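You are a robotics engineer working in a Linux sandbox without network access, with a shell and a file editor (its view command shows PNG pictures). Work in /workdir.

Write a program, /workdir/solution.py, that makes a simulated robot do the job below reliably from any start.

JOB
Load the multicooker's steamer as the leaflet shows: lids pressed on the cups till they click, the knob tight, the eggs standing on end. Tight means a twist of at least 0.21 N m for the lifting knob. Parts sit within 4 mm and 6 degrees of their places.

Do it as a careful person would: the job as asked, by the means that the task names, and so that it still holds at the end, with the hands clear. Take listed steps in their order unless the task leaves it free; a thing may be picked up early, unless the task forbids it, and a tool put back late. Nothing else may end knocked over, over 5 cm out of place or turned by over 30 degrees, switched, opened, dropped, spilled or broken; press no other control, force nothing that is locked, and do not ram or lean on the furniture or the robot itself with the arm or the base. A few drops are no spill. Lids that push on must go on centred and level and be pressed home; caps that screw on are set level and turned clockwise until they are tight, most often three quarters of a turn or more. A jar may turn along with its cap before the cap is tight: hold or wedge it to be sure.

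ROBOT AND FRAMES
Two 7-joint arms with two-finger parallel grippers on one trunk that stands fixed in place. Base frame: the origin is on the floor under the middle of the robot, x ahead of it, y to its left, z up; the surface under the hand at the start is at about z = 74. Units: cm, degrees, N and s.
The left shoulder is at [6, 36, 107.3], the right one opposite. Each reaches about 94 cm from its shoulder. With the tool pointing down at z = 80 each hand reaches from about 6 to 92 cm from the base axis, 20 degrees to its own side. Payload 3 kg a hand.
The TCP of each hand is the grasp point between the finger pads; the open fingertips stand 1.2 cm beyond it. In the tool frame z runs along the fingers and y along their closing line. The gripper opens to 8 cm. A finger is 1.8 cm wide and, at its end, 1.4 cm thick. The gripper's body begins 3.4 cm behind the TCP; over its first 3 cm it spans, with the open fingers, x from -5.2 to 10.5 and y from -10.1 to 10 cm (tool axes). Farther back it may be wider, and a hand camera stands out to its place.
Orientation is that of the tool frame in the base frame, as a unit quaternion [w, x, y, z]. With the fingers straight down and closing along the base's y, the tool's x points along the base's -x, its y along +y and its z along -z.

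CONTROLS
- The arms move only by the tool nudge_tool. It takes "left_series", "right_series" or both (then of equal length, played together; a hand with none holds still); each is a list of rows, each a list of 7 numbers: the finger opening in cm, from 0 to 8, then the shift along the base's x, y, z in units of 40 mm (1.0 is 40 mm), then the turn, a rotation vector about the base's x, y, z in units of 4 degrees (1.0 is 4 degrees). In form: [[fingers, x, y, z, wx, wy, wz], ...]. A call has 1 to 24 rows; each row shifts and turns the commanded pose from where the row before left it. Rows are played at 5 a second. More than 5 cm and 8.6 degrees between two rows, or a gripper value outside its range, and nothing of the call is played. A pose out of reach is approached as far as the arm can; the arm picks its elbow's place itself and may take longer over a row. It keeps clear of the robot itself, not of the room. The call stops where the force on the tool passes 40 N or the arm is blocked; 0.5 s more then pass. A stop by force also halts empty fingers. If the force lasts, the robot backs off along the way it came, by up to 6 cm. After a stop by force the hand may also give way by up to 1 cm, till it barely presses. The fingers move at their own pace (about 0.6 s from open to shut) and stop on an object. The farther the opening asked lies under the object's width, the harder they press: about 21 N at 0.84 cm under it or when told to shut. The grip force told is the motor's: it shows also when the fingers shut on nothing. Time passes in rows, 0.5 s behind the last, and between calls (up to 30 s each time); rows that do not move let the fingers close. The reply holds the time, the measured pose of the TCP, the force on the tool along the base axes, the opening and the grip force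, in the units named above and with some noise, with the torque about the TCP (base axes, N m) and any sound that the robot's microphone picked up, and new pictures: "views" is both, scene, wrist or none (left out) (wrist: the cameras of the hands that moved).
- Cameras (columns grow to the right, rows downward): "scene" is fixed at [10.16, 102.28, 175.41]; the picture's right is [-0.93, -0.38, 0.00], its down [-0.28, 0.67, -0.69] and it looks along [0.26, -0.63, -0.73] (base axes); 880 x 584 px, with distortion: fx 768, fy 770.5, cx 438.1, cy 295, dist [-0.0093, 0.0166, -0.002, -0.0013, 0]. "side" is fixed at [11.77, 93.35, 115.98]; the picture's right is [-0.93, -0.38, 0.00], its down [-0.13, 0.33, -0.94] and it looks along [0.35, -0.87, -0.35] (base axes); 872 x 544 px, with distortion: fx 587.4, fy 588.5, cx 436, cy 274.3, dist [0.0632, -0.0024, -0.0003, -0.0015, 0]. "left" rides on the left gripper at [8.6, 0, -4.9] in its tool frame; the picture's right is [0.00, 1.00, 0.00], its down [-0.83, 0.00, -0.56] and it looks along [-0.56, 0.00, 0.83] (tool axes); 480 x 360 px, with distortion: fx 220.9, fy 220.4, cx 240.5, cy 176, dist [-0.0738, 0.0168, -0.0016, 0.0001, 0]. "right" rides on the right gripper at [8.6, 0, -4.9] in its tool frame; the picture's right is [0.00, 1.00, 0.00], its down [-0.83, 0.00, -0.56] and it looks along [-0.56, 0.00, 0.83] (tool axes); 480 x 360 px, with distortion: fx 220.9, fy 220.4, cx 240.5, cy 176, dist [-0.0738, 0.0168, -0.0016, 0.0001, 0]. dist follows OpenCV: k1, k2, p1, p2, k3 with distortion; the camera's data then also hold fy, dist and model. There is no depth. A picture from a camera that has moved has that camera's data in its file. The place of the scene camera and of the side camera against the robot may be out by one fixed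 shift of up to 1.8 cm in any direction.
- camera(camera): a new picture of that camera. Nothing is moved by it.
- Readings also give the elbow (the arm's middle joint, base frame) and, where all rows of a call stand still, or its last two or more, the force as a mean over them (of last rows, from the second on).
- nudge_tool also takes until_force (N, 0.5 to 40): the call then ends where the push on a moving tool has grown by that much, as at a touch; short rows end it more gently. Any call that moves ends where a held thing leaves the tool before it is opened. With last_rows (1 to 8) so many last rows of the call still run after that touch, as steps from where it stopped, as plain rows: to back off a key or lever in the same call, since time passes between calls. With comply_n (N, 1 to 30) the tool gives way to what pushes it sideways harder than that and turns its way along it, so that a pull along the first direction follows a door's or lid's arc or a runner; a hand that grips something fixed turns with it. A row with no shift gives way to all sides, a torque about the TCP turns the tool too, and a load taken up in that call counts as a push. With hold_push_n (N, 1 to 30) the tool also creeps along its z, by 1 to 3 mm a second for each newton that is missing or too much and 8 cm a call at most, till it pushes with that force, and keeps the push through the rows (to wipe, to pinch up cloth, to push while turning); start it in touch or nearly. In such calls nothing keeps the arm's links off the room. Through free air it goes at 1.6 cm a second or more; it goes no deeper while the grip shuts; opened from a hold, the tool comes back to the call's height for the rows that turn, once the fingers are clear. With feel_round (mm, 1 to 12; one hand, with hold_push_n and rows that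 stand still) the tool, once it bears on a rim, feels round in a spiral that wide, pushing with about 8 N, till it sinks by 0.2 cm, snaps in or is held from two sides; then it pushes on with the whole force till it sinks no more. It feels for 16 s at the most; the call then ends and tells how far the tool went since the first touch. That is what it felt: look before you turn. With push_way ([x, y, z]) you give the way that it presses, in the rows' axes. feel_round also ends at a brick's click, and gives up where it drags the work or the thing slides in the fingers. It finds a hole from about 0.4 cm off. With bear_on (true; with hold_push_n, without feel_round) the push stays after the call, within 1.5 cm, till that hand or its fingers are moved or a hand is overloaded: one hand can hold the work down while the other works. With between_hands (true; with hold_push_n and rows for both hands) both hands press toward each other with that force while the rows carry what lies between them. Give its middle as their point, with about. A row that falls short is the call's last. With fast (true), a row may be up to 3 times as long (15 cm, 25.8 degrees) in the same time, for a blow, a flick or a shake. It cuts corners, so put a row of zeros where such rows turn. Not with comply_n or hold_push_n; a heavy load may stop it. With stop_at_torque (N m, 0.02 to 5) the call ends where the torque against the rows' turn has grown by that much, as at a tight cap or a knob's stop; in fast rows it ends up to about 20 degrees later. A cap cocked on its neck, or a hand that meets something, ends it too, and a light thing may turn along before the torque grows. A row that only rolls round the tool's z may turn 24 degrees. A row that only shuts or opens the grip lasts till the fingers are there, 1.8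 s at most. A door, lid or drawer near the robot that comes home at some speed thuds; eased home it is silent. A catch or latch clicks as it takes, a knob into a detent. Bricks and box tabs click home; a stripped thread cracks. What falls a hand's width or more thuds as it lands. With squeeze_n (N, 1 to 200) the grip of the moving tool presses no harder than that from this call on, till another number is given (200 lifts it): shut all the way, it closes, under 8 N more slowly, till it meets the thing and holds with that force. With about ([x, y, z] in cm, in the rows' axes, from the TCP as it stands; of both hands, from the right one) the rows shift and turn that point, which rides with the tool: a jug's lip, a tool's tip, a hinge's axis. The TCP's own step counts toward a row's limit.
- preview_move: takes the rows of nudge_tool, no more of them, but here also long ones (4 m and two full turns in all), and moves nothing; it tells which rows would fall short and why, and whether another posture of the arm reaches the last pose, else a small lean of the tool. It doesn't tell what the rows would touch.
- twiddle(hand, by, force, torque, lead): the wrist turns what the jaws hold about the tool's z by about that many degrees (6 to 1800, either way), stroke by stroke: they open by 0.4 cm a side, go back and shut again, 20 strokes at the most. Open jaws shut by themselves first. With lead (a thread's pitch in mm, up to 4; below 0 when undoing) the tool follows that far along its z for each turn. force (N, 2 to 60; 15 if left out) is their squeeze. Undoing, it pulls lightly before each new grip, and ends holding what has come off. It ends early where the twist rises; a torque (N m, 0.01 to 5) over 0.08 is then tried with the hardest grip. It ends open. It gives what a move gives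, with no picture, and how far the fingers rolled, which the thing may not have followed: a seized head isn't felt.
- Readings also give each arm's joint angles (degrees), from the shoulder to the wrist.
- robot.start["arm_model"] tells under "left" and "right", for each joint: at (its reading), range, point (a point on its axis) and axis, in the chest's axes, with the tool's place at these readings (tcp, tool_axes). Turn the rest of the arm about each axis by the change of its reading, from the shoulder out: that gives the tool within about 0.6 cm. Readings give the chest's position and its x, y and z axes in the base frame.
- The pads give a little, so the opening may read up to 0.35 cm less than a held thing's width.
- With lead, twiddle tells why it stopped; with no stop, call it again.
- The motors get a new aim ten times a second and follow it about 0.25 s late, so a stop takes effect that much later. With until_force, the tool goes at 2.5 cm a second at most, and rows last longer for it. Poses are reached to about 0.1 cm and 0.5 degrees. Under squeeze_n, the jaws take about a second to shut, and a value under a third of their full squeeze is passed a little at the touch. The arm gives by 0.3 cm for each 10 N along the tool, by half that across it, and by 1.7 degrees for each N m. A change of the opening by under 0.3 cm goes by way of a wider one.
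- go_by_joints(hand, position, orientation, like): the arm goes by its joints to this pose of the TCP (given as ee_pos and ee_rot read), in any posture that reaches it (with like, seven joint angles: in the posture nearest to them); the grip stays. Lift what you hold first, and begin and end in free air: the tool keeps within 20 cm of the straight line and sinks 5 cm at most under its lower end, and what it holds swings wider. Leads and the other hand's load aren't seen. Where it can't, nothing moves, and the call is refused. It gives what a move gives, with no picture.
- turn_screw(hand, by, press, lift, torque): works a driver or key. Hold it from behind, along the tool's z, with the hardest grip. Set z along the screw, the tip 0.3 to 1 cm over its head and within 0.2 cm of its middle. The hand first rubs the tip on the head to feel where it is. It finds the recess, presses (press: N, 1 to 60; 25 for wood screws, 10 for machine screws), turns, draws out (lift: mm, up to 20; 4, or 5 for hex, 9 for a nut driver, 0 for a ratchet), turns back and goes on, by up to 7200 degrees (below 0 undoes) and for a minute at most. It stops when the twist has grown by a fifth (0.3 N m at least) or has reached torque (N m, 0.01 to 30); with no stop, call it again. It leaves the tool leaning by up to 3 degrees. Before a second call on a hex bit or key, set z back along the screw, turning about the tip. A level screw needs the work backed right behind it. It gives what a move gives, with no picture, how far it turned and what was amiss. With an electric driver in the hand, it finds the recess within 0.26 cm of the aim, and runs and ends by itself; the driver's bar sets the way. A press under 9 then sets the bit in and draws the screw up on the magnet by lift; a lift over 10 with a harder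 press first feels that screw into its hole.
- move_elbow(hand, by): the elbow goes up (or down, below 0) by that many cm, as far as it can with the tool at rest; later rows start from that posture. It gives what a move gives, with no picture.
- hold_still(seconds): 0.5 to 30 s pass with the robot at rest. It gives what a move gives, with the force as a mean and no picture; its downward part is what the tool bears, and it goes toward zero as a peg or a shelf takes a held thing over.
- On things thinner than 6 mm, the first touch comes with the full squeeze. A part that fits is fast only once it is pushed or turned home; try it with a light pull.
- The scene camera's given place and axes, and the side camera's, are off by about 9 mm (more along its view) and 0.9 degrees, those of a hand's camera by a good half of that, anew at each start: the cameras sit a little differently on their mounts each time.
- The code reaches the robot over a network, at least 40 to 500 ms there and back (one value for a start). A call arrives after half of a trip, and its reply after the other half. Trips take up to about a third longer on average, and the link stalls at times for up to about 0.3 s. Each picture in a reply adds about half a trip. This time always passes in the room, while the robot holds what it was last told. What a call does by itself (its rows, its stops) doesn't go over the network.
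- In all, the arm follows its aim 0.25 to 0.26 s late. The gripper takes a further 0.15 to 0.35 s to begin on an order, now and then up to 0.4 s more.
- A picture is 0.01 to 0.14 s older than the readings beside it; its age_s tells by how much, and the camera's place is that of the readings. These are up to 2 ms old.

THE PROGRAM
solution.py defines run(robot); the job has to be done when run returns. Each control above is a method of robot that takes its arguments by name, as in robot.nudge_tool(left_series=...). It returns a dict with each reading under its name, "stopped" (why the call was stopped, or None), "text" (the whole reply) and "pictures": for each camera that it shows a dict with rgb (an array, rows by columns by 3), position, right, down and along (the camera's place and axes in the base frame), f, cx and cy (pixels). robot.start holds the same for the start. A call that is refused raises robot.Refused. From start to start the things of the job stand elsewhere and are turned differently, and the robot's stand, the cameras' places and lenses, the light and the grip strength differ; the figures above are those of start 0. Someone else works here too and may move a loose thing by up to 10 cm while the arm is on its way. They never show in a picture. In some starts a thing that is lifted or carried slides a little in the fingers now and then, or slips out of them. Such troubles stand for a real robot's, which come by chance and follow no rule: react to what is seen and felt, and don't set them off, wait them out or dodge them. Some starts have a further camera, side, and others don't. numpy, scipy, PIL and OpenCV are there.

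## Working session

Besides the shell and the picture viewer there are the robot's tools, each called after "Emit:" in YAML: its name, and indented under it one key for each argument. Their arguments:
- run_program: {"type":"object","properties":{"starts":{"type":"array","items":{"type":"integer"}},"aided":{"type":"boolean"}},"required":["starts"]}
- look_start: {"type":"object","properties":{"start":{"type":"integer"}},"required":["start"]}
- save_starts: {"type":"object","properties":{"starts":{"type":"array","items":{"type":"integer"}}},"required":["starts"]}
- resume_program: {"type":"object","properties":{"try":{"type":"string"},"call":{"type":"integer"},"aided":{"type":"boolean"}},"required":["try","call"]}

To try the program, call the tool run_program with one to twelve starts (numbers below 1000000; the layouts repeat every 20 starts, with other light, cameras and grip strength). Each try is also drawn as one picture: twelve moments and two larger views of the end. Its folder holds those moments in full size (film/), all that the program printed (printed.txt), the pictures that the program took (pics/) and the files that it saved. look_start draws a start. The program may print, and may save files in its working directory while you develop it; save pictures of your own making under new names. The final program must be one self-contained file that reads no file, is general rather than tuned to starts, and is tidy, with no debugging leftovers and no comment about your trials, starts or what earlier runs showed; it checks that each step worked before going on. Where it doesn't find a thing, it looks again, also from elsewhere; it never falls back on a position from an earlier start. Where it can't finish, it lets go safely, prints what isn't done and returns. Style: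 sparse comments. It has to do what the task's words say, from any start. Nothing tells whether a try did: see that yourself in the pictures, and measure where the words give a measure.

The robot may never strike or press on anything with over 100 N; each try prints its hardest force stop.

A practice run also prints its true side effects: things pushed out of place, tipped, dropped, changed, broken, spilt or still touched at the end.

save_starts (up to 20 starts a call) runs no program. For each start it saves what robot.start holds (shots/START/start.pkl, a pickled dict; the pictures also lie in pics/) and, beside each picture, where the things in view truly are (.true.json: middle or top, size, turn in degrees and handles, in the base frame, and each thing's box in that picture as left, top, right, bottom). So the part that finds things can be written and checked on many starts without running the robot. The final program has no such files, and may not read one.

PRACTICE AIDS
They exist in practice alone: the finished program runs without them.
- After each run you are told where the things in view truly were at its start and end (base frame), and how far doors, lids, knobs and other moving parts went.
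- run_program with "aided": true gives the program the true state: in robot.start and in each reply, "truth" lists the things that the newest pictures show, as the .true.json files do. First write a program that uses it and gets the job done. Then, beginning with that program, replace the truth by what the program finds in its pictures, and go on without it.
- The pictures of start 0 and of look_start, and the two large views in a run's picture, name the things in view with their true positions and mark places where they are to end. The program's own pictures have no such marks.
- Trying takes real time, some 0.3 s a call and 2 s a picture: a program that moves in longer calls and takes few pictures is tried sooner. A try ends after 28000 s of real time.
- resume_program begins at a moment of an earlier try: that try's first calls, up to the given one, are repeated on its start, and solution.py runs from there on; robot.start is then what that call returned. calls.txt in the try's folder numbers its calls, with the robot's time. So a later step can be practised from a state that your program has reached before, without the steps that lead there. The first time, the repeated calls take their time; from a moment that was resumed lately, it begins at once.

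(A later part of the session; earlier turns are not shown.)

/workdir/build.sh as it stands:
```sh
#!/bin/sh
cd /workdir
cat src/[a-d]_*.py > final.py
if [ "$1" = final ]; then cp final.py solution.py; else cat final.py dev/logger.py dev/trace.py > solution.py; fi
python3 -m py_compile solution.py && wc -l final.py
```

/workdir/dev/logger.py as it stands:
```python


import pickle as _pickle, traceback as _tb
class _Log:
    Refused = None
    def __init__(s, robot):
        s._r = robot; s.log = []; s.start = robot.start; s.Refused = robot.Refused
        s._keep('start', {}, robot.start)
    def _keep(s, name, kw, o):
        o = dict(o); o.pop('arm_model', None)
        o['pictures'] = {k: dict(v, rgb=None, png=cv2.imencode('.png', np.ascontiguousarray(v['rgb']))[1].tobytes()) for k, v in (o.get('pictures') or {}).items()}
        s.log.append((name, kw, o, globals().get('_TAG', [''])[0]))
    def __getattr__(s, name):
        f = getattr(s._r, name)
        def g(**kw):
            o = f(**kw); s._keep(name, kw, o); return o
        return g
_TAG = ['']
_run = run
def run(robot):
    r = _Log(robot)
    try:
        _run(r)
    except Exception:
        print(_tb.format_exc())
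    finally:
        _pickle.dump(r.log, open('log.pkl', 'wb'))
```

```bash
cd /workdir && cat src/d_job.py
```

```text
# ---------------------------------------------------------------- the job

# height: of the TCP over the foot; ledge: what the fingertips must stay over; opening: on the way down.
Grip = namedtuple('Grip', 'height ledge width opening squeeze')
GRIPS = {
    'cup': Grip(3.7, 0, 5.3, 7.4, 15),
    'lid': Grip(2.2, .8, 1.62, 4., 200),
    'sleeve': Grip(6.2, 0, 2.45, 4.8, 200),
    'rack': Grip(1.85, .4, 2.8, 5., 200),
    'knob': Grip(3.7, 0, 3.1, 5.2, 200),
    'egg': Grip(3.4, 0, 4.35, 6., 10),
}
COUNTS = {'rack': 1, 'cup': 4, 'lid': 4, 'egg': 6, 'sleeve': 1, 'knob': 1}
# How far over its place a part first meets the steamer.
ENTRY = {'cup': 1.2, 'lid': .5, 'sleeve': 9.8, 'rack': 3., 'knob': 1., 'egg': 1.45}
TRAY_FLOOR = .67
SURVEYS = [
    [((40, 44, 0, 20), (40, -14, 0, 20)), ((40, 14, 0, 20), (40, -44, 0, 20)),
     ((60, 14, 0, 8), (60, -42, 0, 8)), ((60, 42, 0, 8), (60, -14, 0, 8))],
    [((66, 30, 0, 0), (64, -28, 0, 0)), ((50, 56, 20, 15), (52, -2, 20, 15)),
     ((34, 56, 20, 28), (32, -4, 20, 28)), ((32, 28, -20, 30), (32, -28, -20, 30)),
     ((50, 0, -20, 15), (46, -56, -20, 15))],
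]
Plan = namedtuple('Plan', 'cost hand thing grasp goal spin')


def lying_attitudes(kind):
    tilts = {'egg': [80], 'sleeve': [90], 'cup': [90], 'knob': [90, 72]}.get(kind, [])
    step = 30 if kind == 'egg' else 12
    return [spin(yaw) @ turn([0, tilt, 0]) for tilt in tilts for yaw in range(0, 360, step)]


def resting(kind, R, level):
    thing = Thing(kind, [0, 0, 0], R)
    lowest = thing.middle[2] - norm(R[2] * EGG_RADII) if kind == 'egg' else thing.skin()[:, 2].min()
    return raised(thing, level - lowest)


def overlap(a, b):
    apart = a.middle - b.middle
    return norm(apart[:2]) < .75 * (a.radius + b.radius) and abs(apart[2]) < .4 * (a.height + b.height)


class Job:
    def __init__(self, robot):
        self.robot = robot
        self.hands = [Hand(robot, side) for side in ('left', 'right')]
        self.table = 74.
        self.base = self.tray = self.leaflet = None
        self.loose, self.vacated = [], []

    # ------------------------------------------------------------ room to move

    def obstacles(self, without=()):
        things = self.loose + (self.base.parts() if self.base else [])
        found = [thing.columns() for thing in things if thing not in without]
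        if self.tray:
            p = self.tray.world(grid(np.linspace(-8.7, 8.7, 7), np.linspace(-5.3, 5.3, 5), [2]))
            found.append(np.insert(p, 2, 2.3, axis=1))
        if self.leaflet:
            p = grid(np.arange(0, 18, 2), np.linspace(-21, 21, 22), [0])
            p[:, 2] = np.minimum(1.73 * (p[:, 0] + 1.5), 28)
            found.append(np.insert(self.leaflet.world(p), 2, 1.6, axis=1))
        return found

    def crowding(self, at, body, obstacles):
        points = at.world(body)
        gaps = np.array([clearance(points, columns) for columns in obstacles] + [3])
        if gaps.min() < .1 or points[:, 2].min() < self.table + .2:
            return np.inf
        return float((.3 * np.maximum(2.5 - gaps, 0) ** 2 / (gaps + .1)).sum())

    def way(self, hand, start, end, body):
        """Up, across at a height that clears everything, and down."""
        columns, level = np.vstack(self.obstacles() + [[0, 0, 200, self.table]]), 0
        count = 3 + int(norm(end.p - start.p) / 1.5 + abs(hand.heading(end) - hand.heading(start)) / 8)
        for at in hand.between(start, end, np.linspace(0, 1, count)):
            aside, above = offsets_to(at.world(body), columns)
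            level = max(level, at.p[2] + 2.5 - above[aside < 2].min())
        return raised(start, max(level - start.p[2], 0)), raised(end, max(level - end.p[2], 0)), end

    def travel(self, hand, end, opening=None):
        other = self.hands[hand is self.hands[0]]
        bay = pose(other.shoulder + [26, 22 * other.sign, -3], tool(40 * other.sign))
        if norm(other.at.p - bay.p) > 5:
            other.move(*self.way(other, other.at, bay, gripper(other.gap)))
        body = gripper(max(hand.gap, opening or 0))
        over, *rest = self.way(hand, hand.at, end, np.vstack([body, hand.held.skin()]) if hand.held else body)
        if opening is not None and opening != hand.opening:
            hand.move(over)
            hand.opening = opening
        hand.move(over, *rest)
        if norm(hand.at.p - end.p) > 2:
            raise Mishap('the %s arm fell short' % hand.side)

    # ------------------------------------------------------------ looking

    def viewpoint(self, hand, target, distance, yaw=0, pitch=10, aside=0):
        """The free pose nearest to the one asked from which the hand's camera sees target."""
        body, obstacles, options = gripper(8), self.obstacles(), []
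        if hand.held:
            body = np.vstack([body, hand.held.skin()])
        for more_yaw, more_pitch, farther in grid(np.arange(-60, 61, 20), [0, -10, 10, 20, -20, -35], [0, 4, 8, 14]):
            R = tool(bearing(target - hand.shoulder) + yaw + more_yaw, pitch + more_pitch)
            at = pose(target - R @ (CAMERA_AXES @ [aside, 0, distance + farther] + CAMERA_AT), R)
            options.append((abs(more_yaw) / 40 + abs(more_pitch) / 15 + farther / 4 + hand.strain(at) / 2, at))
        for cost, at in sorted(options, key=lambda option: option[0]):
            points = at.world(body)
            if cost < np.inf and points[:, 2].min() > self.table + 9 and all(clearance(points, o) > 2 for o in obstacles):
                return cost, at
        return np.inf, None

    def look_at(self, target, distance, yaw=0, pitch=10, aside=0, hand=None):
        hands = [hand] if hand else [h for h in self.hands if h.held] or self.hands
        options = [(*self.viewpoint(h, target, distance, yaw, pitch, aside), h) for h in hands]
        _, at, hand = min(options, key=lambda option: option[0] + norm(option[2].at.p - target) / 30)
        if at is None:
            return []
        self.travel(hand, at, None if hand.held else 8.)
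        return [hand.look()]

    def survey(self, stations):
        views = []
        for hand in self.hands:
            hand.opening = 8.
            hand.move(raised(hand.at, max(self.table + 30 - hand.at.p[2], 0)))
        for station in stations:
            series = {}
            for hand, (x, y, yaw, pitch) in zip(self.hands, station):
                series[hand.side + '_series'] = hand.rows(hand.eased(hand.at, pose([x, y, self.table + 32], tool(yaw, pitch))))
            count = max(map(len, series.values())) + 2
            series = {name: rows + [[8.] + [0.] * 6] * (count - len(rows)) for name, rows in series.items()}
            for k in range(0, count, 24):
                reply = self.robot.nudge_tool(**{name: rows[k:k + 24] for name, rows in series.items()},
                                              views='wrist' if k + 24 >= count else 'none')
            for hand in self.hands:
                hand.read(reply)
                views.append(View(reply, hand.side, hand.mount, hand.wood))
        return views

    def renewed(self, views):
        return [View(v.reply, v.side, h.mount, h.wood) for v in views for h in self.hands if h.side == v.side]

    def neighbours(self, thing):
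        things = self.loose + (self.base.parts() if self.base and thing.kind != 'base' else [])
        return [t for t in things if t is not thing and norm(t.middle - thing.middle) < thing.radius + t.radius + 8]

    def steady(self, thing):
        """Whether it stands upright on the table or in the tray."""
        levels = self.table + np.array([0, TRAY_FLOOR] if thing.kind == 'egg' else [0])
        return thing.tilt < .01 and np.abs(levels - thing.p[2]).min() < .01

    def refine(self, thing, views, others=None, slack=.5):
        others = self.neighbours(thing) if others is None else others
        yaw = 4 * slack if thing.kind in SYMMETRY else 0
        reaches = (6, 4, 2.5, 1.5, 1.5) if min(view.pixel(thing.middle) for view in views) < .09 else (3, 2, 1.5, 1.5)
        if self.steady(thing):
            return fit(thing, views, [slack, slack, 0, 0, 0, yaw], others, reaches=reaches)
        return fit(thing, views, [slack] * 3 + [20 * slack] * 2 + [yaw], others, thing.R, reaches + (1.5, 1.5))

    def locate(self, kind, views, centre, span, count=1, fallen=False, without=None):
        """Things of a kind that the views show and that aren't known yet, the best seen first."""
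        known = [t for t in self.loose + (self.base.parts() if self.base else []) if t is not without]
        levels = [0, TRAY_FLOOR] if kind == 'egg' else [0]
        templates = [resting(kind, np.eye(3), self.table + level) for level in levels]
        if fallen:
            levels = {0} | {round(t.world(UP * SOLIDS[t.kind][0][2])[2] - self.table, 1) for t in known
                            if t.kind in SYMMETRY and norm((t.p - centre)[:2]) < 20}
            templates += [resting(kind, R, self.table + level) for R in [np.eye(3)] + lying_attitudes(kind)
                          for level in levels if level or R[2, 2] < 1]
        found = []
        for template in templates:
            for thing in scan(template, views, centre, span, count + 4 if self.steady(template) else 2):
                if kind in SYMMETRY:
                    thing = best_of([thing.moved(0, UP * yaw) for yaw in range(0, SYMMETRY[kind], 4)], views)
                if not any(overlap(thing, t) and (t.kind == kind or t.radius < 5 or self.steady(thing)) for t in known):
                    found.append(self.refine(thing, views, [t for t in self.neighbours(thing) if t is not without]))
        chosen = []
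        for thing in sorted(found, key=lambda t: -t.score - .04 * self.steady(t)):
            if self.shows(thing, views) and not any(overlap(thing, other) for other in chosen):
                chosen.append(thing)
        return chosen[:count]

    def shows(self, thing, views):
        return thing.score > .42 and tint(thing.kind, views, thing.swatch()[None])[0] > .3

    def missing(self, kind):
        return COUNTS[kind] - sum(t.kind == kind for t in self.loose + self.base.load)

    def take_stock(self, views, kinds, fallen=False):
        for kind in kinds:
            if self.missing(kind) > 0:
                self.loose += self.locate(kind, views, np.array([57., 3, 0]), np.array([42, 67]), self.missing(kind), fallen)

    def explore(self):
        views = []
        for stations in SURVEYS:
            views += self.survey(stations)
            area = grid(np.arange(30, 70), np.arange(-35, 45), [self.table])
            for hand in self.hands:
                hand.wood = np.median(np.vstack([sample(v.colour, v.project(area))[sample(v.clear, v.project(area)) > .99]
                                                 for v in views if v.side == hand.side]), 0)
            views = self.renewed(views)
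            self.leaflet, self.tray = find_leaflet(views, self.table), find_tray(views, self.table)
            bases = [(base, hand) for hand in self.hands for base in self.locate(
                'base', [v for v in views if v.side == hand.side], np.array([57., 3, 0]), np.array([42, 50]))]
            if bases:
                break
        else:
            raise Mishap('the steamer base was not found')
        self.base = max(bases, key=lambda pair: pair[0].score)[0]
        self.calibrate()
        views = self.renewed(views)
        self.leaflet, self.tray = find_leaflet(views, self.table), find_tray(views, self.table)
        self.take_stock(views, COUNTS)
        self.take_stock(views, COUNTS, fallen=True)
        if any(self.missing(kind) for kind in COUNTS):
            views += self.survey(SURVEYS[1])
            self.take_stock(views, COUNTS)
            self.take_stock(views, COUNTS, fallen=True)

    def calibrate(self):
        """Finds each camera's mounting error, the table's height and the way the hexagonal post is turned."""
        first, overhead = min(self.hands, key=lambda hand: norm(hand.shoulder - self.base.p)), []
        for hand in sorted(self.hands, key=lambda hand: hand is not first):
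            for _ in range(3):
                views = [view for station in ((22, -50, 0, 7), (24, 0, -10, 0), (22, 50, 0, -7), (21, 20, 32, 0))
                         for view in self.look_at(self.base.p, *station, hand=hand)]
                mount, base, good = calibrate(views, self.base, 1 if hand is first else .01)
                if not good:
                    mount, base, good = calibrate(views, self.base, 1)
                if good:
                    break
                self.find_base()
            else:
                raise Mishap('the %s camera could not be calibrated' % hand.side)
            hand.mount, self.base, self.table = mount, base, base.p[2]
            if hand is first:
                overhead = self.renewed(views[-1:]) + self.look_at(base.world(UP * 10), 12, -20, 32, hand=hand)
                self.base = max((base, base.moved(0, UP * 90)), key=lambda b: hexagon_agreement(b, overhead))

    def find_base(self):
        for yaw in (0, 50, -50):
            views = self.look_at(self.base.p, 34, yaw, 20)
            others = [hand.load() for hand in self.hands if hand.held]
            turned = [self.base.moved(0, UP * angle) for angle in (0, -15, 15, -30, 30)] if views else []
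            found = [fit(best_of([t.moved(0, UP * angle) for angle in range(-8, 9, 4)], views, others), views,
                         [.5, .5, 0, 0, 0, 3], others) for base in turned for t in scan(base, views, base.p, 14, 2)]
            if found and max(base.score for base in found) > .42:
                self.base = max(found, key=lambda base: base.score)
                return
        raise Mishap('the steamer base was not found again')

    def follow_base(self, view, others):
        """Updates the steamer's pose; tells whether the view shows it about where it was."""
        base = fit(self.base, [view], [.3, .3, 0, 0, 0, 1], others, reaches=(6, 4, 2.5, 1.5, 1.5))
        if base.score < .35:
            return False
        if norm(base.p - self.base.p) > .05 or norm(turn_of(base.R @ self.base.R.T)) > 1.2:
            self.base = base
        return True

    def search(self, kind, near):
        """Looks for a part that is not where it was, first close by, then over the whole table."""
        views = []
        for distance, yaw, pitch in ((24, 0, 20), (26, 50, 5), (36, -50, 15)):
            views += self.look_at(np.r_[near[:2], self.table + 2], distance, yaw, pitch)
            if len(views) > 1:
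                found = self.locate(kind, views, near, distance - 10, fallen=True)
                if found:
                    self.loose += found
                    return
        for stations in SURVEYS:
            views += self.survey(stations)
            self.take_stock(views, [kind], fallen=True)
            if not self.missing(kind):
                return

    def replace(self, thing, seen):
        self.loose[self.loose.index(thing)] = seen
        return seen

    def spot(self, thing, views):
        """The thing where the views show it now, even if it was moved."""
        seen = self.refine(thing, views)
        if not self.shows(seen, views):
            found = self.locate(thing.kind, views[-1:], thing.middle, 12, without=thing)
            if not found:
                self.loose.remove(thing)
                self.search(thing.kind, thing.middle)
                raise Mishap('the %s was not where it had been' % thing.kind)
            seen = found[0]
        return self.replace(thing, seen)

    # ------------------------------------------------------------ planning

    def grasp_on(self, thing, yaw, pitch):
        grip, R = GRIPS[thing.kind], thing.R @ tool(yaw, pitch)
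        tips = grid([-.9, .9], [0], [1.25]) @ R.T
        at = pose(thing.world(UP * max(grip.height, grip.ledge + .15 - (tips @ thing.R[:, 2]).min())), R)
        floor = thing.middle[2] - thing.radius if thing.tilt > 45 else self.table
        return raised(at, max(floor + .35 - at.p[2] - tips[:, 2].min(), 0))

    def release_pose(self, held, goal, angle):
        """The tool's pose that has the held thing at goal, turned by angle about its axis."""
        R = goal.R @ spin(angle) @ held.R.T
        at = pose(goal.p - R @ held.p, R)
        if held.kind == 'sleeve' and goal.p[2] > self.table + 1:
            return raised(at, max(self.table + 11.9 - 3.4 / max(-R[2, 2], .85) - at.p[2], 0))
        return at

    def effort(self, hand, at, body, obstacles):
        strain = max(hand.strain(raised(at, height)) for height in (0, 6, 12))
        return strain + self.crowding(at, body, obstacles) if strain < np.inf else strain

    def best_release(self, hand, held, goal, obstacles):
        body, step = gripper(GRIPS[held.kind].width + .9), SYMMETRY.get(held.kind, 10)
        start = 0 if held.kind in SYMMETRY else -yaw_of(held.R.T)
        return min((self.effort(hand, self.release_pose(held, goal, angle), body, obstacles), angle)
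                   for angle in start + np.arange(0, 360, step))

    def plans(self, thing, goal, without=None):
        """Ways to take a thing to goal, the easiest first."""
        kind, obstacles, found = thing.kind, self.obstacles([thing, without]), []
        shape = thing if kind in SYMMETRY else Thing(kind, thing.p, spin(bearing(thing.R[:, 2])) @ turn([0, thing.tilt, 0]))
        if kind == 'knob' and goal.p[2] > self.table + 1:
            pitches = [0]
        elif thing.tilt > 20:
            pitches = [0] + [sign * pitch for pitch in range(10, 56, 5) for sign in (1, -1)]
        else:
            pitches = [0, 8, -8, 15, -15] + ([] if kind == 'rack' else [22, -22, 30, -30])
        body = gripper(GRIPS[kind].opening)
        for pitch in pitches:
            grasps = [self.grasp_on(shape, yaw, pitch) for yaw in range(0, 360, 10)]
            grasps = [at for at in grasps if at.R[2, 2] < -.5 and abs(at.R[2, 1]) < .13]
            lean = abs(pitch) / 12 + (pitch / 25) ** 2
            if found and min(plan.cost for plan in found) < lean:
                break
            for hand in self.hands:
                costs = [self.effort(hand, at, body, obstacles) for at in grasps]
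                for k in np.argsort(costs)[:12 if kind in SYMMETRY else 2]:
                    if costs[k] < np.inf:
                        cost, angle = self.best_release(hand, grasps[k].relative(shape), goal, obstacles)
                        found.append(Plan(costs[k] + cost + lean, hand, thing, grasps[k], goal, angle))
        return sorted((plan for plan in found if plan.cost < np.inf), key=lambda plan: plan.cost)

    def free_places(self, thing):
        """Places where a thing can be stood for a moment: those that parts came from."""
        obstacles, found = self.obstacles([thing]), []
        for old in self.vacated:
            if old.kind == thing.kind and old.p[2] > self.table + .3:
                if not any(overlap(old, other) for other in self.loose):
                    found.append(old)
            elif old.p[2] < self.table + .3:
                place = Thing(thing.kind, old.p)
                if all(clearance(place.skin(), columns) > 2 for columns in obstacles):
                    found.append(place)
        return found

    def route(self, things, goal):
        """The first leg of the easiest way to get one of the things to goal, by way of a free place if need be."""
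        plans = sorted((plan for thing in things for plan in self.plans(thing, goal)), key=lambda plan: plan.cost)
        if not plans or plans[0].cost > 14:
            for thing in things:
                for place in self.free_places(thing):
                    onward = self.plans(place, goal, thing)
                    if onward and (norm(place.p - thing.p) > 2 or not self.steady(thing)):
                        extra = onward[0].cost + (4 if place.p[2] > self.table + .3 or thing.kind != 'egg' else 12)
                        plans += [plan._replace(cost=plan.cost + extra) for plan in self.plans(thing, place)[:3]]
        for plan in sorted(plans, key=lambda plan: plan.cost)[:14]:
            release = self.release_pose(plan.grasp.relative(self.shape_of(plan.thing)), plan.goal, plan.spin)
            if plan.hand.reaches(raised(plan.grasp, 8), plan.grasp, raised(plan.grasp, 12), raised(release, 8), release):
                return plan
        raise Mishap('no way was found to move the %s' % goal.kind)

    @staticmethod
    def shape_of(thing):
        if thing.kind in SYMMETRY:
            return thing
        return Thing(thing.kind, thing.p, spin(bearing(thing.R[:, 2])) @ turn([0, thing.tilt, 0]))

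    # ------------------------------------------------------------ handling

    def pick(self, plan):
        hand, thing, grip = plan.hand, plan.thing, GRIPS[plan.thing.kind]
        views = []
        if not self.steady(thing):
            views = self.look_at(thing.middle, 15, 45, 25) + self.look_at(thing.middle, 15, -45, 0)
        self.travel(hand, raised(plan.grasp, 12 if thing.kind == 'rack' else 7), grip.opening)
        views.append(hand.look())
        thing = self.spot(thing, views)
        if norm(thing.middle - plan.thing.middle) > .6 or norm(thing.R[:, 2] - plan.thing.R[:, 2]) > .1:
            return False

        def grasp():
            axis = np.cross(plan.thing.R[:, 2], thing.R[:, 2])
            Q = turn(np.degrees(axis))
            return pose(thing.middle + Q @ (plan.grasp.p - plan.thing.middle), Q @ plan.grasp.R)

        hand.settle(raised(grasp(), thing.height - grip.height + 2.5 if self.steady(thing) else 4), .15)
        if hand.lower(grasp(), 5, .4) > .5:
            raise Mishap('the fingers met something over the %s' % thing.kind)
        views.append(hand.look())
        seen = self.refine(thing, views[-1:] if self.steady(thing) else views, slack=.2)
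        if agreement(seen, views[-1:]) < .2:
            raise Mishap('the %s is not between the fingers' % thing.kind)
        thing = self.replace(thing, self.refine(seen, views, slack=.2))
        hand.settle(grasp(), .07)
        hand.set_fingers(0., grip.squeeze)
        if abs(hand.gap - grip.width) > .4:
            hand.set_fingers(grip.opening)
            raise Mishap('the %s was not gripped' % thing.kind)
        hand.held = hand.at.relative(thing)
        hand.held.p[1] -= hand.held.world(UP * grip.height)[1]
        self.loose.remove(thing)
        if self.steady(thing) and not any(norm(old.p - thing.p) < 2 for old in self.vacated):
            self.vacated.append(thing)
        return True

    def check_grip(self, hand, view):
        """Measures how the thing lies in the fingers, in case it has slid."""
        thing, tool_R = view.tool.carrying(hand.held), view.tool.R
        twist = 1.5 if thing.kind == 'rack' else 0
        seen = fit(thing, [view], [.04, .02, .1, .2, .5, twist], frame=tool_R)
        if seen.score < .5:
            pivot = thing.middle - view.tool.p
            options = []
            for across, down, pitch in grid([0, -.2, .2], np.arange(-.2, 1.5, .1), [0] if thing.kind == 'egg' else range(-15, 16, 3)):
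                rotation = tool_R[:, 1] * pitch
                options.append(thing.moved(turn(rotation) @ pivot - pivot + tool_R[:, 0] * across - UP * down, rotation))
            slid = fit(best_of(options, [view]), [view], [.1, .02, .1, .2, 1.5, twist], frame=tool_R)
            if slid.score > max(seen.score + .12, .35):
                seen = slid
        hand.held = view.tool.relative(seen)

    def carry(self, hand, goal, entry):
        """Takes the held thing to just over goal() and returns the tool's pose for setting it down."""
        for _ in range(3):
            cost, angle = self.best_release(hand, hand.held, goal(), self.obstacles())
            if cost == np.inf:
                break
            hover = raised(self.release_pose(hand.held, raised(goal(), entry), angle), 3.5)
            self.travel(hand, hover)
            view = hand.look()
            self.check_grip(hand, view)
            if hand.held.kind != 'rack' and norm((goal().p - self.base.p)[:2]) < 9:
                if not self.follow_base(view, [hand.load()] + self.loose):
                    self.find_base()
                    continue
            over = self.release_pose(hand.held, raised(goal(), entry + .5), angle)
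            if norm(turn_of(over.R @ hover.R.T)) < 5 and norm((over.p - hover.p)[:2]) < 1:
                hand.settle(over)
                return self.release_pose(hand.held, goal(), angle)
        raise Mishap('the %s could not be brought over its place' % hand.held.kind)

    def let_go(self, hand):
        thing, hand.held = hand.load(), None
        hand.set_fingers(GRIPS[thing.kind].width + .9, GRIPS[thing.kind].squeeze)
        hand.move(raised(hand.at, 12 if thing.kind == 'rack' else 8))
        return thing

    def set_down(self, hand, place):
        at = self.carry(hand, lambda: place, 1.5)
        hand.lower(raised(at, -.5), 2.5, .15, .65)
        self.let_go(hand)
        self.loose.append(Thing(place.kind, place.p, place.R))

    def insert(self, hand, at):
        """Lowers the held part onto its place; tells whether it got there."""
        kind = hand.held.kind
        if kind == 'lid':
            hand.sounds = ''
            hand.lower(at, 4, .1, .6)
            for force in (12, 20, 28):
                if not hand.sounds:
                    hand.creep(raised(at, -1), force, .1)
            return bool(hand.sounds) or hand.at.p[2] < at.p[2] + .12
        if kind == 'knob':
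            return hand.lower(at, 3, .1, .8) < .8
        if kind == 'egg':
            return hand.lower(raised(at, -.1), 2, .12, .45) < .6
        if kind in ('sleeve', 'rack'):
            hexagon = raised(at, self.table + 10.5 - (at.carrying(hand.held).p[2]))
            if hand.lower(hexagon, 4, .2) > .4:
                return False
            hand.settle(hexagon)
            return hand.lower(raised(at, -.1 * (kind == 'rack')), 6, .25, .25) < .35
        return hand.lower(raised(at, -.15), 4, .15, .3) < .4

    def tighten(self, hand):
        start, hand.held = hand.at.p[2], None
        for _ in range(6):
            reply = hand.call('twiddle', hand=hand.side, by=1080, force=15, torque=.28, lead=1.)
            if reply['stopped']:
                break
        hand.opening = hand.gap
        return start - hand.at.p[2]

    def deliver(self, hand, place):
        at = self.carry(hand, lambda: self.base.carrying(place), ENTRY[place.kind])
        if not self.insert(hand, at):
            hand.move(raised(at, ENTRY[place.kind] + 2))
            raise Mishap('the %s did not go into its place' % place.kind)
        if place.kind == 'knob':
            self.tighten(hand)
            hand.move(raised(hand.at, 8))
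        else:
            self.let_go(hand)
        view = hand.look()
        if not self.follow_base(view, [self.base.carrying(place)] + self.loose) and place.kind != 'rack':
            self.find_base()
        goal = self.base.carrying(place)
        seen = fit(goal, [view], [.2, .2, .1, 2, 2, 2 * (place.kind == 'rack')], self.base.parts(),
                   reaches=(6, 4, 2.5, 1.5, 1.5))
        self.base.load.append(self.base.relative(Thing(place.kind, np.r_[seen.p[:2], goal.p[2]], goal.R))
                              if place.kind == 'cup' else place)
        return seen, goal

    def recover(self):
        for hand in self.hands:
            if hand.held and hand.gap < GRIPS[hand.held.kind].width * .6:
                thing, hand.held = hand.load(), None
                hand.opening = GRIPS[thing.kind].opening
                hand.move(raised(hand.at, 6))
                self.search(thing.kind, thing.middle)

    def install(self, place):
        kind = place.kind
        for _ in range(12):
            try:
                self.recover()
                hand = next((hand for hand in self.hands if hand.held), None)
                if not hand:
                    things = [thing for thing in self.loose if thing.kind == kind]
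                    if not things:
                        self.search(kind, self.base.p)
                        continue
                    goal = self.base.carrying(place)
                    plan = self.route(things, goal)
                    if not self.pick(plan):
                        continue
                    hand = plan.hand
                    if plan.goal is not goal:
                        self.set_down(hand, plan.goal)
                        continue
                self.deliver(hand, place)
                return
            except Mishap as mishap:
                print('Trying again: %s.' % mishap)
        raise Mishap('the %s is not in its place' % kind)

    def work(self):
        self.explore()
        for seat in sorted(SEATS, key=lambda seat: -self.base.world(seat)[0]):
            self.install(Thing('cup', seat))
        for cup in list(self.base.load):
            self.install(Thing('lid', cup.p + UP * 3.7))
        self.install(Thing('sleeve', UP * 1.6))
        self.install(Thing('rack', UP * 8.4))
        self.install(Thing('knob', UP * 10.4))
        far = max(range(6), key=lambda k: norm(self.base.world(HOLES[k]) - self.hands[1].shoulder))
        for k in (far + np.array([0, 1, -1, 2, -2, 3])) % 6:
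            self.install(Thing('egg', HOLES[k] + UP * 7.35, spin(60 * k)))


def run(robot):
    job = Job(robot)
    try:
        job.work()
    except Mishap as mishap:
        print('Not done: %s.' % mishap)
```

```bash
cd /workdir && ./build.sh; cat dev/lg.py dev/vt.py
```

```text
1222 final.py
import pickle,cv2,numpy as np,glob
def load(run):
    L=pickle.load(open(f'{run}/log.pkl','rb'))
    for n,kw,o,tag in L:
        for k,v in o['pictures'].items():
            v['rgb']=cv2.imdecode(np.frombuffer(v.pop('png'),np.uint8),1)
    return L
def sheet(ims,out,cols=4,scale=1.,labels=None):
    ims=[cv2.resize(np.ascontiguousarray(i if i.ndim==3 else np.dstack([i]*3)),None,fx=scale,fy=scale,interpolation=cv2.INTER_AREA if scale<1 else cv2.INTER_CUBIC) for i in ims]
    h=max(i.shape[0] for i in ims); w=max(i.shape[1] for i in ims)
    M=np.zeros(((len(ims)+cols-1)//cols*h,cols*w,3),np.uint8)
    for k,i in enumerate(ims):
        if labels: cv2.putText(i,str(labels[k]),(3,13),0,.45,(255,255,0),1)
        M[k//cols*h:k//cols*h+i.shape[0],k%cols*w:k%cols*w+i.shape[1]]=i
    cv2.imwrite(out,M[...,::-1])
import sys,time; sys.path.insert(0,'dev')
from lg import *
exec(''.join(open(f).read() for f in sorted(glob.glob('src/[ab]_*.py'))))
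def survey(run):
    L=load(run); M={h:np.zeros(6) for h in('left','right')}
    V=[View(o,h,M[h],np.float32([4.48,.28,-.31])) for h in M for n,kw,o,t in L[1:5]]
    T={}
    for n,kw,o,t in L:
        for th in o.get('truth',[]): T[th['name'],tuple(th['centre'])]=th
    return V,list(T.values())
KIND={'steamer base':'base','pudding cup':'cup','spacer sleeve':'sleeve','egg rack':'rack','brown egg':'egg','cup lid':'lid'}
def true_things(T):
    out=[]
    for t in T:
        k=KIND.get(t['name'])
        if k:
            a=Thing(k,[0,0,0],spin(t['yaw'])@turn([0,t['tilt'],0])); out.append(a.moved(np.array(t['centre'])-a.middle))
    return out
def draw(v,things,scale=2,others=(),crop=None,gam=.7,mask=False):
    im=(255*(v.rgb/255)**gam)
    if mask: im=im*(.6+.4*v.clear[...,None])+(1-v.clear[...,None])*[60,0,0]
    im=cv2.resize(im.clip(0,255).astype(np.uint8),None,fx=scale,fy=scale,interpolation=cv2.INTER_CUBIC)
    for t in things:
        P,uv,n=v.contour(t,[o for o in others if o is not t])
        for u in uv:
            if abs(u).max()<2000: cv2.circle(im,tuple(int(round(a*16)) for a in (u+.5)*scale-.5),8,(0,255,0),-1,cv2.LINE_8,4)
    if crop is not None:
        c=(v.project(np.array(crop[0],float))*scale).astype(int); w=crop[1]
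        im=np.pad(im,((w,w),(w,w),(0,0))); c=np.clip(c,0,[480*scale,360*scale]); im=im[c[1]:c[1]+2*w,c[0]:c[0]+2*w]
    return im
RUNS=sorted(glob.glob('runs/01[34]_*'))
```

Emit:
run_program:
  starts: [2]
  aided: true

```text
start 2: the program ran to its end; ended at 33 s after 7 calls; force stops 0; side effects: none; picture: runs/015_start2/film.png
truly, at the start (base frame, cm): steamer base middle [49.6, 5.9, 79.7], turned -90.0 degrees; pudding cup middle [40.8, 47.6, 76.1], turned 49.0 degrees; pudding cup middle [31.9, 32.6, 76.1], turned 89.0 degrees; pudding cup middle [33.5, 7.9, 76.1], turned 120.0 degrees; pudding cup middle [33.0, 20.3, 76.1], turned -86.0 degrees; spacer sleeve middle [52.0, 19.3, 77.4], turned 33.0 degrees; egg rack middle [57.5, 38.9, 75.0], turned 81.0 degrees; brown egg middle [52.9, -17.7, 77.5], turned -59.0 degrees; brown egg middle [56.3, -23.5, 77.5], turned -59.0 degrees; brown egg middle [59.8, -29.4, 77.5], turned -59.0 degrees; brown egg middle [58.7, -14.2, 77.5], turned -59.0 degrees; brown egg middle [62.2, -20.1, 77.5], turned -59.0 degrees; brown egg middle [65.7, -25.9, 77.5], turned -59.0 degrees; cup lid middle [29.3, -3.8, 75.1], turned -139.0 degrees; cup lid middle [32.3, -16.2, 75.1], turned -72.0 degrees; cup lid middle [40.7, -9.5, 75.1], turned 0.0 degrees
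truly, at the end (base frame, cm): steamer base middle [49.6, 5.9, 79.7], turned -90.0 degrees; pudding cup middle [40.8, 47.6, 76.1], turned 49.0 degrees; pudding cup middle [31.9, 32.6, 76.1], turned 89.0 degrees; pudding cup middle [33.5, 7.9, 76.1], turned 120.0 degrees; pudding cup middle [33.0, 20.3, 76.1], turned -86.0 degrees; spacer sleeve middle [52.0, 19.3, 77.4], turned 33.0 degrees; egg rack middle [57.5, 38.9, 75.0], turned 81.0 degrees; brown egg middle [52.9, -17.7, 77.5], turned -59.0 degrees; brown egg middle [56.3, -23.5, 77.5], turned -59.0 degrees; brown egg middle [59.8, -29.4, 77.5], turned -59.0 degrees; brown egg middle [58.7, -14.2, 77.5], turned -59.0 degrees; brown egg middle [62.2, -20.1, 77.5], turned -59.0 degrees; brown egg middle [65.7, -25.9, 77.5], turned -59.0 degrees; cup lid middle [29.3, -3.8, 75.1], turned -139.0 degrees; cup lid middle [32.3, -16.2, 75.1], turned -72.0 degrees; cup lid middle [40.7, -9.5, 75.1], turned 0.0 degrees
Traceback (most recent call last):
  File "solution.py", line 1245, in run
    _run(r)
    ~~~~^^^
  File "solution.py", line 1220, in run
    job.work()
    ~~~~~~~~^^
  File "solution.py", line 1204, in work
    self.explore()
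    ~~~~~~~~~~~~^^
  File "solution.py", line 1277, in g
    r = f(self, *a, **k)
  File "solution.py", line 863, in explore
    self.calibrate()
    ~~~~~~~~~~~~~~^^
  File "solution.py", line 1277, in g
    r = f(self, *a, **k)
  File "solution.py", line 879, in calibrate
    for view in self.look_at(self.base.p, *station, hand=hand)]
                ~~~~~~~~~~~~^^^^^^^^^^^^^^^^^^^^^^^^^^^^^^^^^^
  File "solution.py", line 770, in look_at
    self.travel(hand, at, None if hand.held else 8.)
    ~~~~~~~~~~~^^^^^^^^^^^^^^^^^^^^^^^^^^^^^^^^^^^^^
  File "solution.py", line 739, in travel
    over, *rest = self.way(hand, hand.at, end, np.vstack([body, hand.held.skin()]) if hand.held else body)
                  ~~~~~~~~^^^^^^^^^^^^^^^^^^^^^^^^^^^^^^^^^^^^^^^^^^^^^^^^^^^^^^^^^^^^^^^^^^^^^^^^^^^^^^^^
  File "solution.py", line 730, in way
    level = max(level, at.p[2] + 2.5 - above[aside < 2].min())
                                       ~~~~~~~~~~~~~~~~~~~~^^
ValueError: zero-size array to reduction operation minimum which has no identity
```

```bash
cd /workdir && sed -i 's/above\[aside < 2\].min())/above[aside < 2].min(initial=99))/' src/d_job.py && ./build.sh && cat runs/015_start2/trace.txt
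```

```text
1222 final.py
0 explore()
 6 locate(base, [v, v, v, v], [57.  3.  0.], [42 50]) -> [base[49.76  6.65 74.  ] y0.0 s0.49]  4s
 6 locate(base, [v, v, v, v], [57.  3.  0.], [42 50]) -> [base[50.08  5.93 74.  ] y-0.8 s0.58]  3s
 6 calibrate()
 7 calibrate RAISED ValueError('zero-size array to reduction operation minimum which has no identity')
7 explore RAISED ValueError('zero-size array to reduction operation minimum which has no identity')
```

Emit:
run_program:
  starts: [2]
  aided: true

```text
start 2: the program ran to its end; ended at 381 s after 136 calls; force stops 0; side effects: none; picture: runs/016_start2/film.png
truly, at the start (base frame, cm): steamer base middle [49.6, 5.9, 79.7], turned -90.0 degrees; pudding cup middle [40.8, 47.6, 76.1], turned 49.0 degrees; pudding cup middle [31.9, 32.6, 76.1], turned 89.0 degrees; pudding cup middle [33.5, 7.9, 76.1], turned 120.0 degrees; pudding cup middle [33.0, 20.3, 76.1], turned -86.0 degrees; spacer sleeve middle [52.0, 19.3, 77.4], turned 33.0 degrees; egg rack middle [57.5, 38.9, 75.0], turned 81.0 degrees; brown egg middle [52.9, -17.7, 77.5], turned -59.0 degrees; brown egg middle [56.3, -23.5, 77.5], turned -59.0 degrees; brown egg middle [59.8, -29.4, 77.5], turned -59.0 degrees; brown egg middle [58.7, -14.2, 77.5], turned -59.0 degrees; brown egg middle [62.2, -20.1, 77.5], turned -59.0 degrees; brown egg middle [65.7, -25.9, 77.5], turned -59.0 degrees; cup lid middle [29.3, -3.8, 75.1], turned -139.0 degrees; cup lid middle [32.3, -16.2, 75.1], turned -72.0 degrees; cup lid middle [40.7, -9.5, 75.1], turned 0.0 degrees
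truly, at the end (base frame, cm): steamer base middle [49.6, 5.9, 79.7], turned -90.0 degrees; pudding cup middle [40.8, 47.6, 76.1], turned 49.0 degrees; pudding cup middle [31.9, 32.6, 76.1], turned 89.0 degrees; pudding cup middle [33.5, 7.9, 76.1], turned 120.0 degrees; pudding cup middle [33.0, 20.3, 76.1], turned -86.0 degrees; spacer sleeve middle [52.0, 19.3, 77.4], turned 33.0 degrees; egg rack middle [57.5, 38.9, 75.0], turned 81.0 degrees; brown egg middle [52.9, -17.7, 77.5], turned -59.0 degrees; brown egg middle [56.3, -23.5, 77.5], turned -59.0 degrees; brown egg middle [59.8, -29.4, 77.5], turned -59.0 degrees; brown egg middle [58.7, -14.2, 77.5], turned -59.0 degrees; brown egg middle [62.2, -20.1, 77.5], turned -59.0 degrees; brown egg middle [65.7, -25.9, 77.5], turned -59.0 degrees; cup lid middle [29.3, -3.8, 75.1], turned -139.0 degrees; cup lid middle [32.3, -16.2, 75.1], turned -72.0 degrees; cup lid middle [40.7, -9.5, 75.1], turned 0.0 degrees
Trying again: the cup was not where it had been.
Trying again: the cup was not where it had been.
Trying again: the cup was not where it had been.
Trying again: the cup was not where it had been.
Trying again: the cup was not where it had been.
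Trying again: the cup was not where it had been.
Trying again: the cup was not where it had been.
Trying again: the cup was not where it had been.
Trying again: the cup was not where it had been.
Trying again: the cup was not where it had been.
Trying again: the cup was not where it had been.
Trying again: the cup was not where it had been.
Not done: the cup is not in its place.
```

```bash
cd /workdir && head -40 runs/016_start2/trace.txt | cut -c1-420
```

```text
0 explore()
 6 locate(base, [v, v, v, v], [57.  3.  0.], [42 50]) -> [base[49.99  6.82 74.  ] y-0.5 s0.52]  4s
 6 locate(base, [v, v, v, v], [57.  3.  0.], [42 50]) -> [base[50.06  5.89 74.  ] y-0.7 s0.58]  3s
 6 calibrate()
 28 calibrate() -> None base[49.56  5.99 74.03] y90.0 s0.00 ERR[-0.04  0.09  0.03] t0 y-0.0 [-0.92 -0.39 -0.33  0.17  0.49 -1.13] [-0.2  -0.57 -0.16 -0.23  0.5  -0.35] 49s
 28 locate(rack, [v, v, v, v, v, v, v, v], [57.  3.  0.], [42 67], 1, False) -> [rack[57.45 39.04 74.03] y21.3 s0.90]  6s
 28 locate(cup, [v, v, v, v, v, v, v, v], [57.  3.  0.], [42 67], 4, False) -> [cup[31.95 32.68 74.03] s0.80, cup[40.76 47.63 74.03] s0.77, cup[33.52  7.94 74.03] s0.76, cup[33.   20.34 74.03] s0.75]  
 28 locate(lid, [v, v, v, v, v, v, v, v], [57.  3.  0.], [42 67], 4, False) -> [lid[40.63 -9.34 74.03] s0.80, lid[ 42.62 -23.04  74.03] s0.79, lid[29.25 -3.7  74.03] s0.78, lid[ 32.3  -16.18  74.03] s0.77]  
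 28 locate(egg, [v, v, v, v, v, v, v, v], [57.  3.  0.], [42 67], 6, False) -> [egg[ 52.89 -17.66  74.7 ] s0.86, egg[ 56.35 -23.48  74.7 ] s0.84, egg[ 58.78 -14.16  74.7 ] s0.81, egg[ 59.83 -29.29  74.7 ] s0.79, egg[ 62.26 -19.99  74.7 ] s0.77, egg[ 65.72 -25.81  74.7 ] s0.70]  4s
 28 locate(sleeve, [v, v, v, v, v, v, v, v], [57.  3.  0.], [42 67], 1, False) -> [sleeve[51.99 19.37 74.03] s0.73]  
 28 locate(knob, [v, v, v, v, v, v, v, v], [57.  3.  0.], [42 67], 1, False) -> [knob[ 34.93 -26.92  74.03] s0.70]  
28 install(cup[ 3.96 -3.96  0.4 ] s0.00)
 29 route([cup[31.95 32.68 74.03] s0.80, cup[40.76 47.63 74.03] s0.77, cup[33.52  7.94 74.03] s0.76, cup[33.   20.34 74.03] s0.75], cup[53.52  9.95 74.43] s0.00) -> Plan(0.4 right cup[31.95 32.68 74.03] s0.80 grasp <[31.95 32.68 77.73] y80 p0> goal cup[53.52  9.95 74.43] s0.00)  11s
 29 pick(Plan(0.4 right cup[31.95 32.68 74.03] s0.80 grasp <[31.95 32.68 77.73] y80 p0> goal cup[53.52  9.95 74.43] s0.00))
   32 locate(cup, [v], [31.95 32.68 76.13], 12) -> []  
   32 search(cup, [31.95 32.68 76.13])
    37 locate(cup, [v, v], [31.95 32.68 76.13], 16) -> [cup[31.91 32.61 74.03] s0.72]  6s
  37 spot RAISED Mishap('the cup was not where it had been')
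 37 pick RAISED Mishap('the cup was not where it had been')
 38 route([cup[40.76 47.63 74.03] s0.77, cup[33.52  7.94 74.03] s0.76, cup[33.   20.34 74.03] s0.75, cup[31.91 32.61 74.03] s0.72], cup[53.52  9.95 74.43] s0.00) -> Plan(0.4 right cup[31.91 32.61 74.03] s0.72 grasp <[31.91 32.61 77.73] y80 p0> goal cup[53.52  9.95 74.43] s0.00)  5s
 38 pick(Plan(0.4 right cup[31.91 32.61 74.03] s0.72 grasp <[31.91 32.61 77.73] y80 p0> goal cup[53.52  9.95 74.43] s0.00))
   41 locate(cup, [v], [31.91 32.61 76.13], 12) -> []  
   41 search(cup, [31.91 32.61 76.13])
    46 locate(cup, [v, v], [31.91 32.61 76.13], 16) -> [cup[31.9  32.62 74.03] s0.73]  6s
  46 spot RAISED Mishap('the cup was not where it had been')
 46 pick RAISED Mishap('the cup was not where it had been')
 47 route([cup[40.76 47.63 74.03] s0.77, cup[33.52  7.94 74.03] s0.76, cup[33.   20.34 74.03] s0.75, cup[31.9  32.62 74.03] s0.73], cup[53.52  9.95 74.43] s0.00) -> Plan(0.4 right cup[31.9  32.62 74.03] s0.73 grasp <[31.9  32.62 77.73] y80 p0> goal cup[53.52  9.95 74.43] s0.00)  5s
 47 pick(Plan(0.4 right cup[31.9  32.62 74.03] s0.73 grasp <[31.9  32.62 77.73] y80 p0> goal cup[53.52  9.95 74.43] s0.00))
   50 locate(cup, [v], [31.9  32.62 76.13], 12) -> []  
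   50 search(cup, [31.9  32.62 76.13])
    55 locate(cup, [v, v], [31.9  32.62 76.13], 16) -> [cup[31.89 32.6  74.03] s0.72]  6s
  55 spot RAISED Mishap('the cup was not where it had been')
 55 pick RAISED Mishap('the cup was not where it had been')
 56 route([cup[40.76 47.63 74.03] s0.77, cup[33.52  7.94 74.03] s0.76, cup[33.   20.34 74.03] s0.75, cup[31.89 32.6  74.03] s0.72], cup[53.52  9.95 74.43] s0.00) -> Plan(0.4 right cup[31.89 32.6  74.03] s0.72 grasp <[31.89 32.6  77.73] y80 p0> goal cup[53.52  9.95 74.43] s0.00)  3s
 56 pick(Plan(0.4 right cup[31.89 32.6  74.03] s0.72 grasp <[31.89 32.6  77.73] y80 p0> goal cup[53.52  9.95 74.43] s0.00))
   59 locate(cup, [v], [31.89 32.6  76.13], 12) -> []  
   59 search(cup, [31.89 32.6  76.13])
    64 locate(cup, [v, v], [31.89 32.6  76.13], 16) -> [cup[31.9  32.6  74.03] s0.70]  6s
  64 spot RAISED Mishap('the cup was not where it had been')
 64 pick RAISED Mishap('the cup was not where it had been')
```

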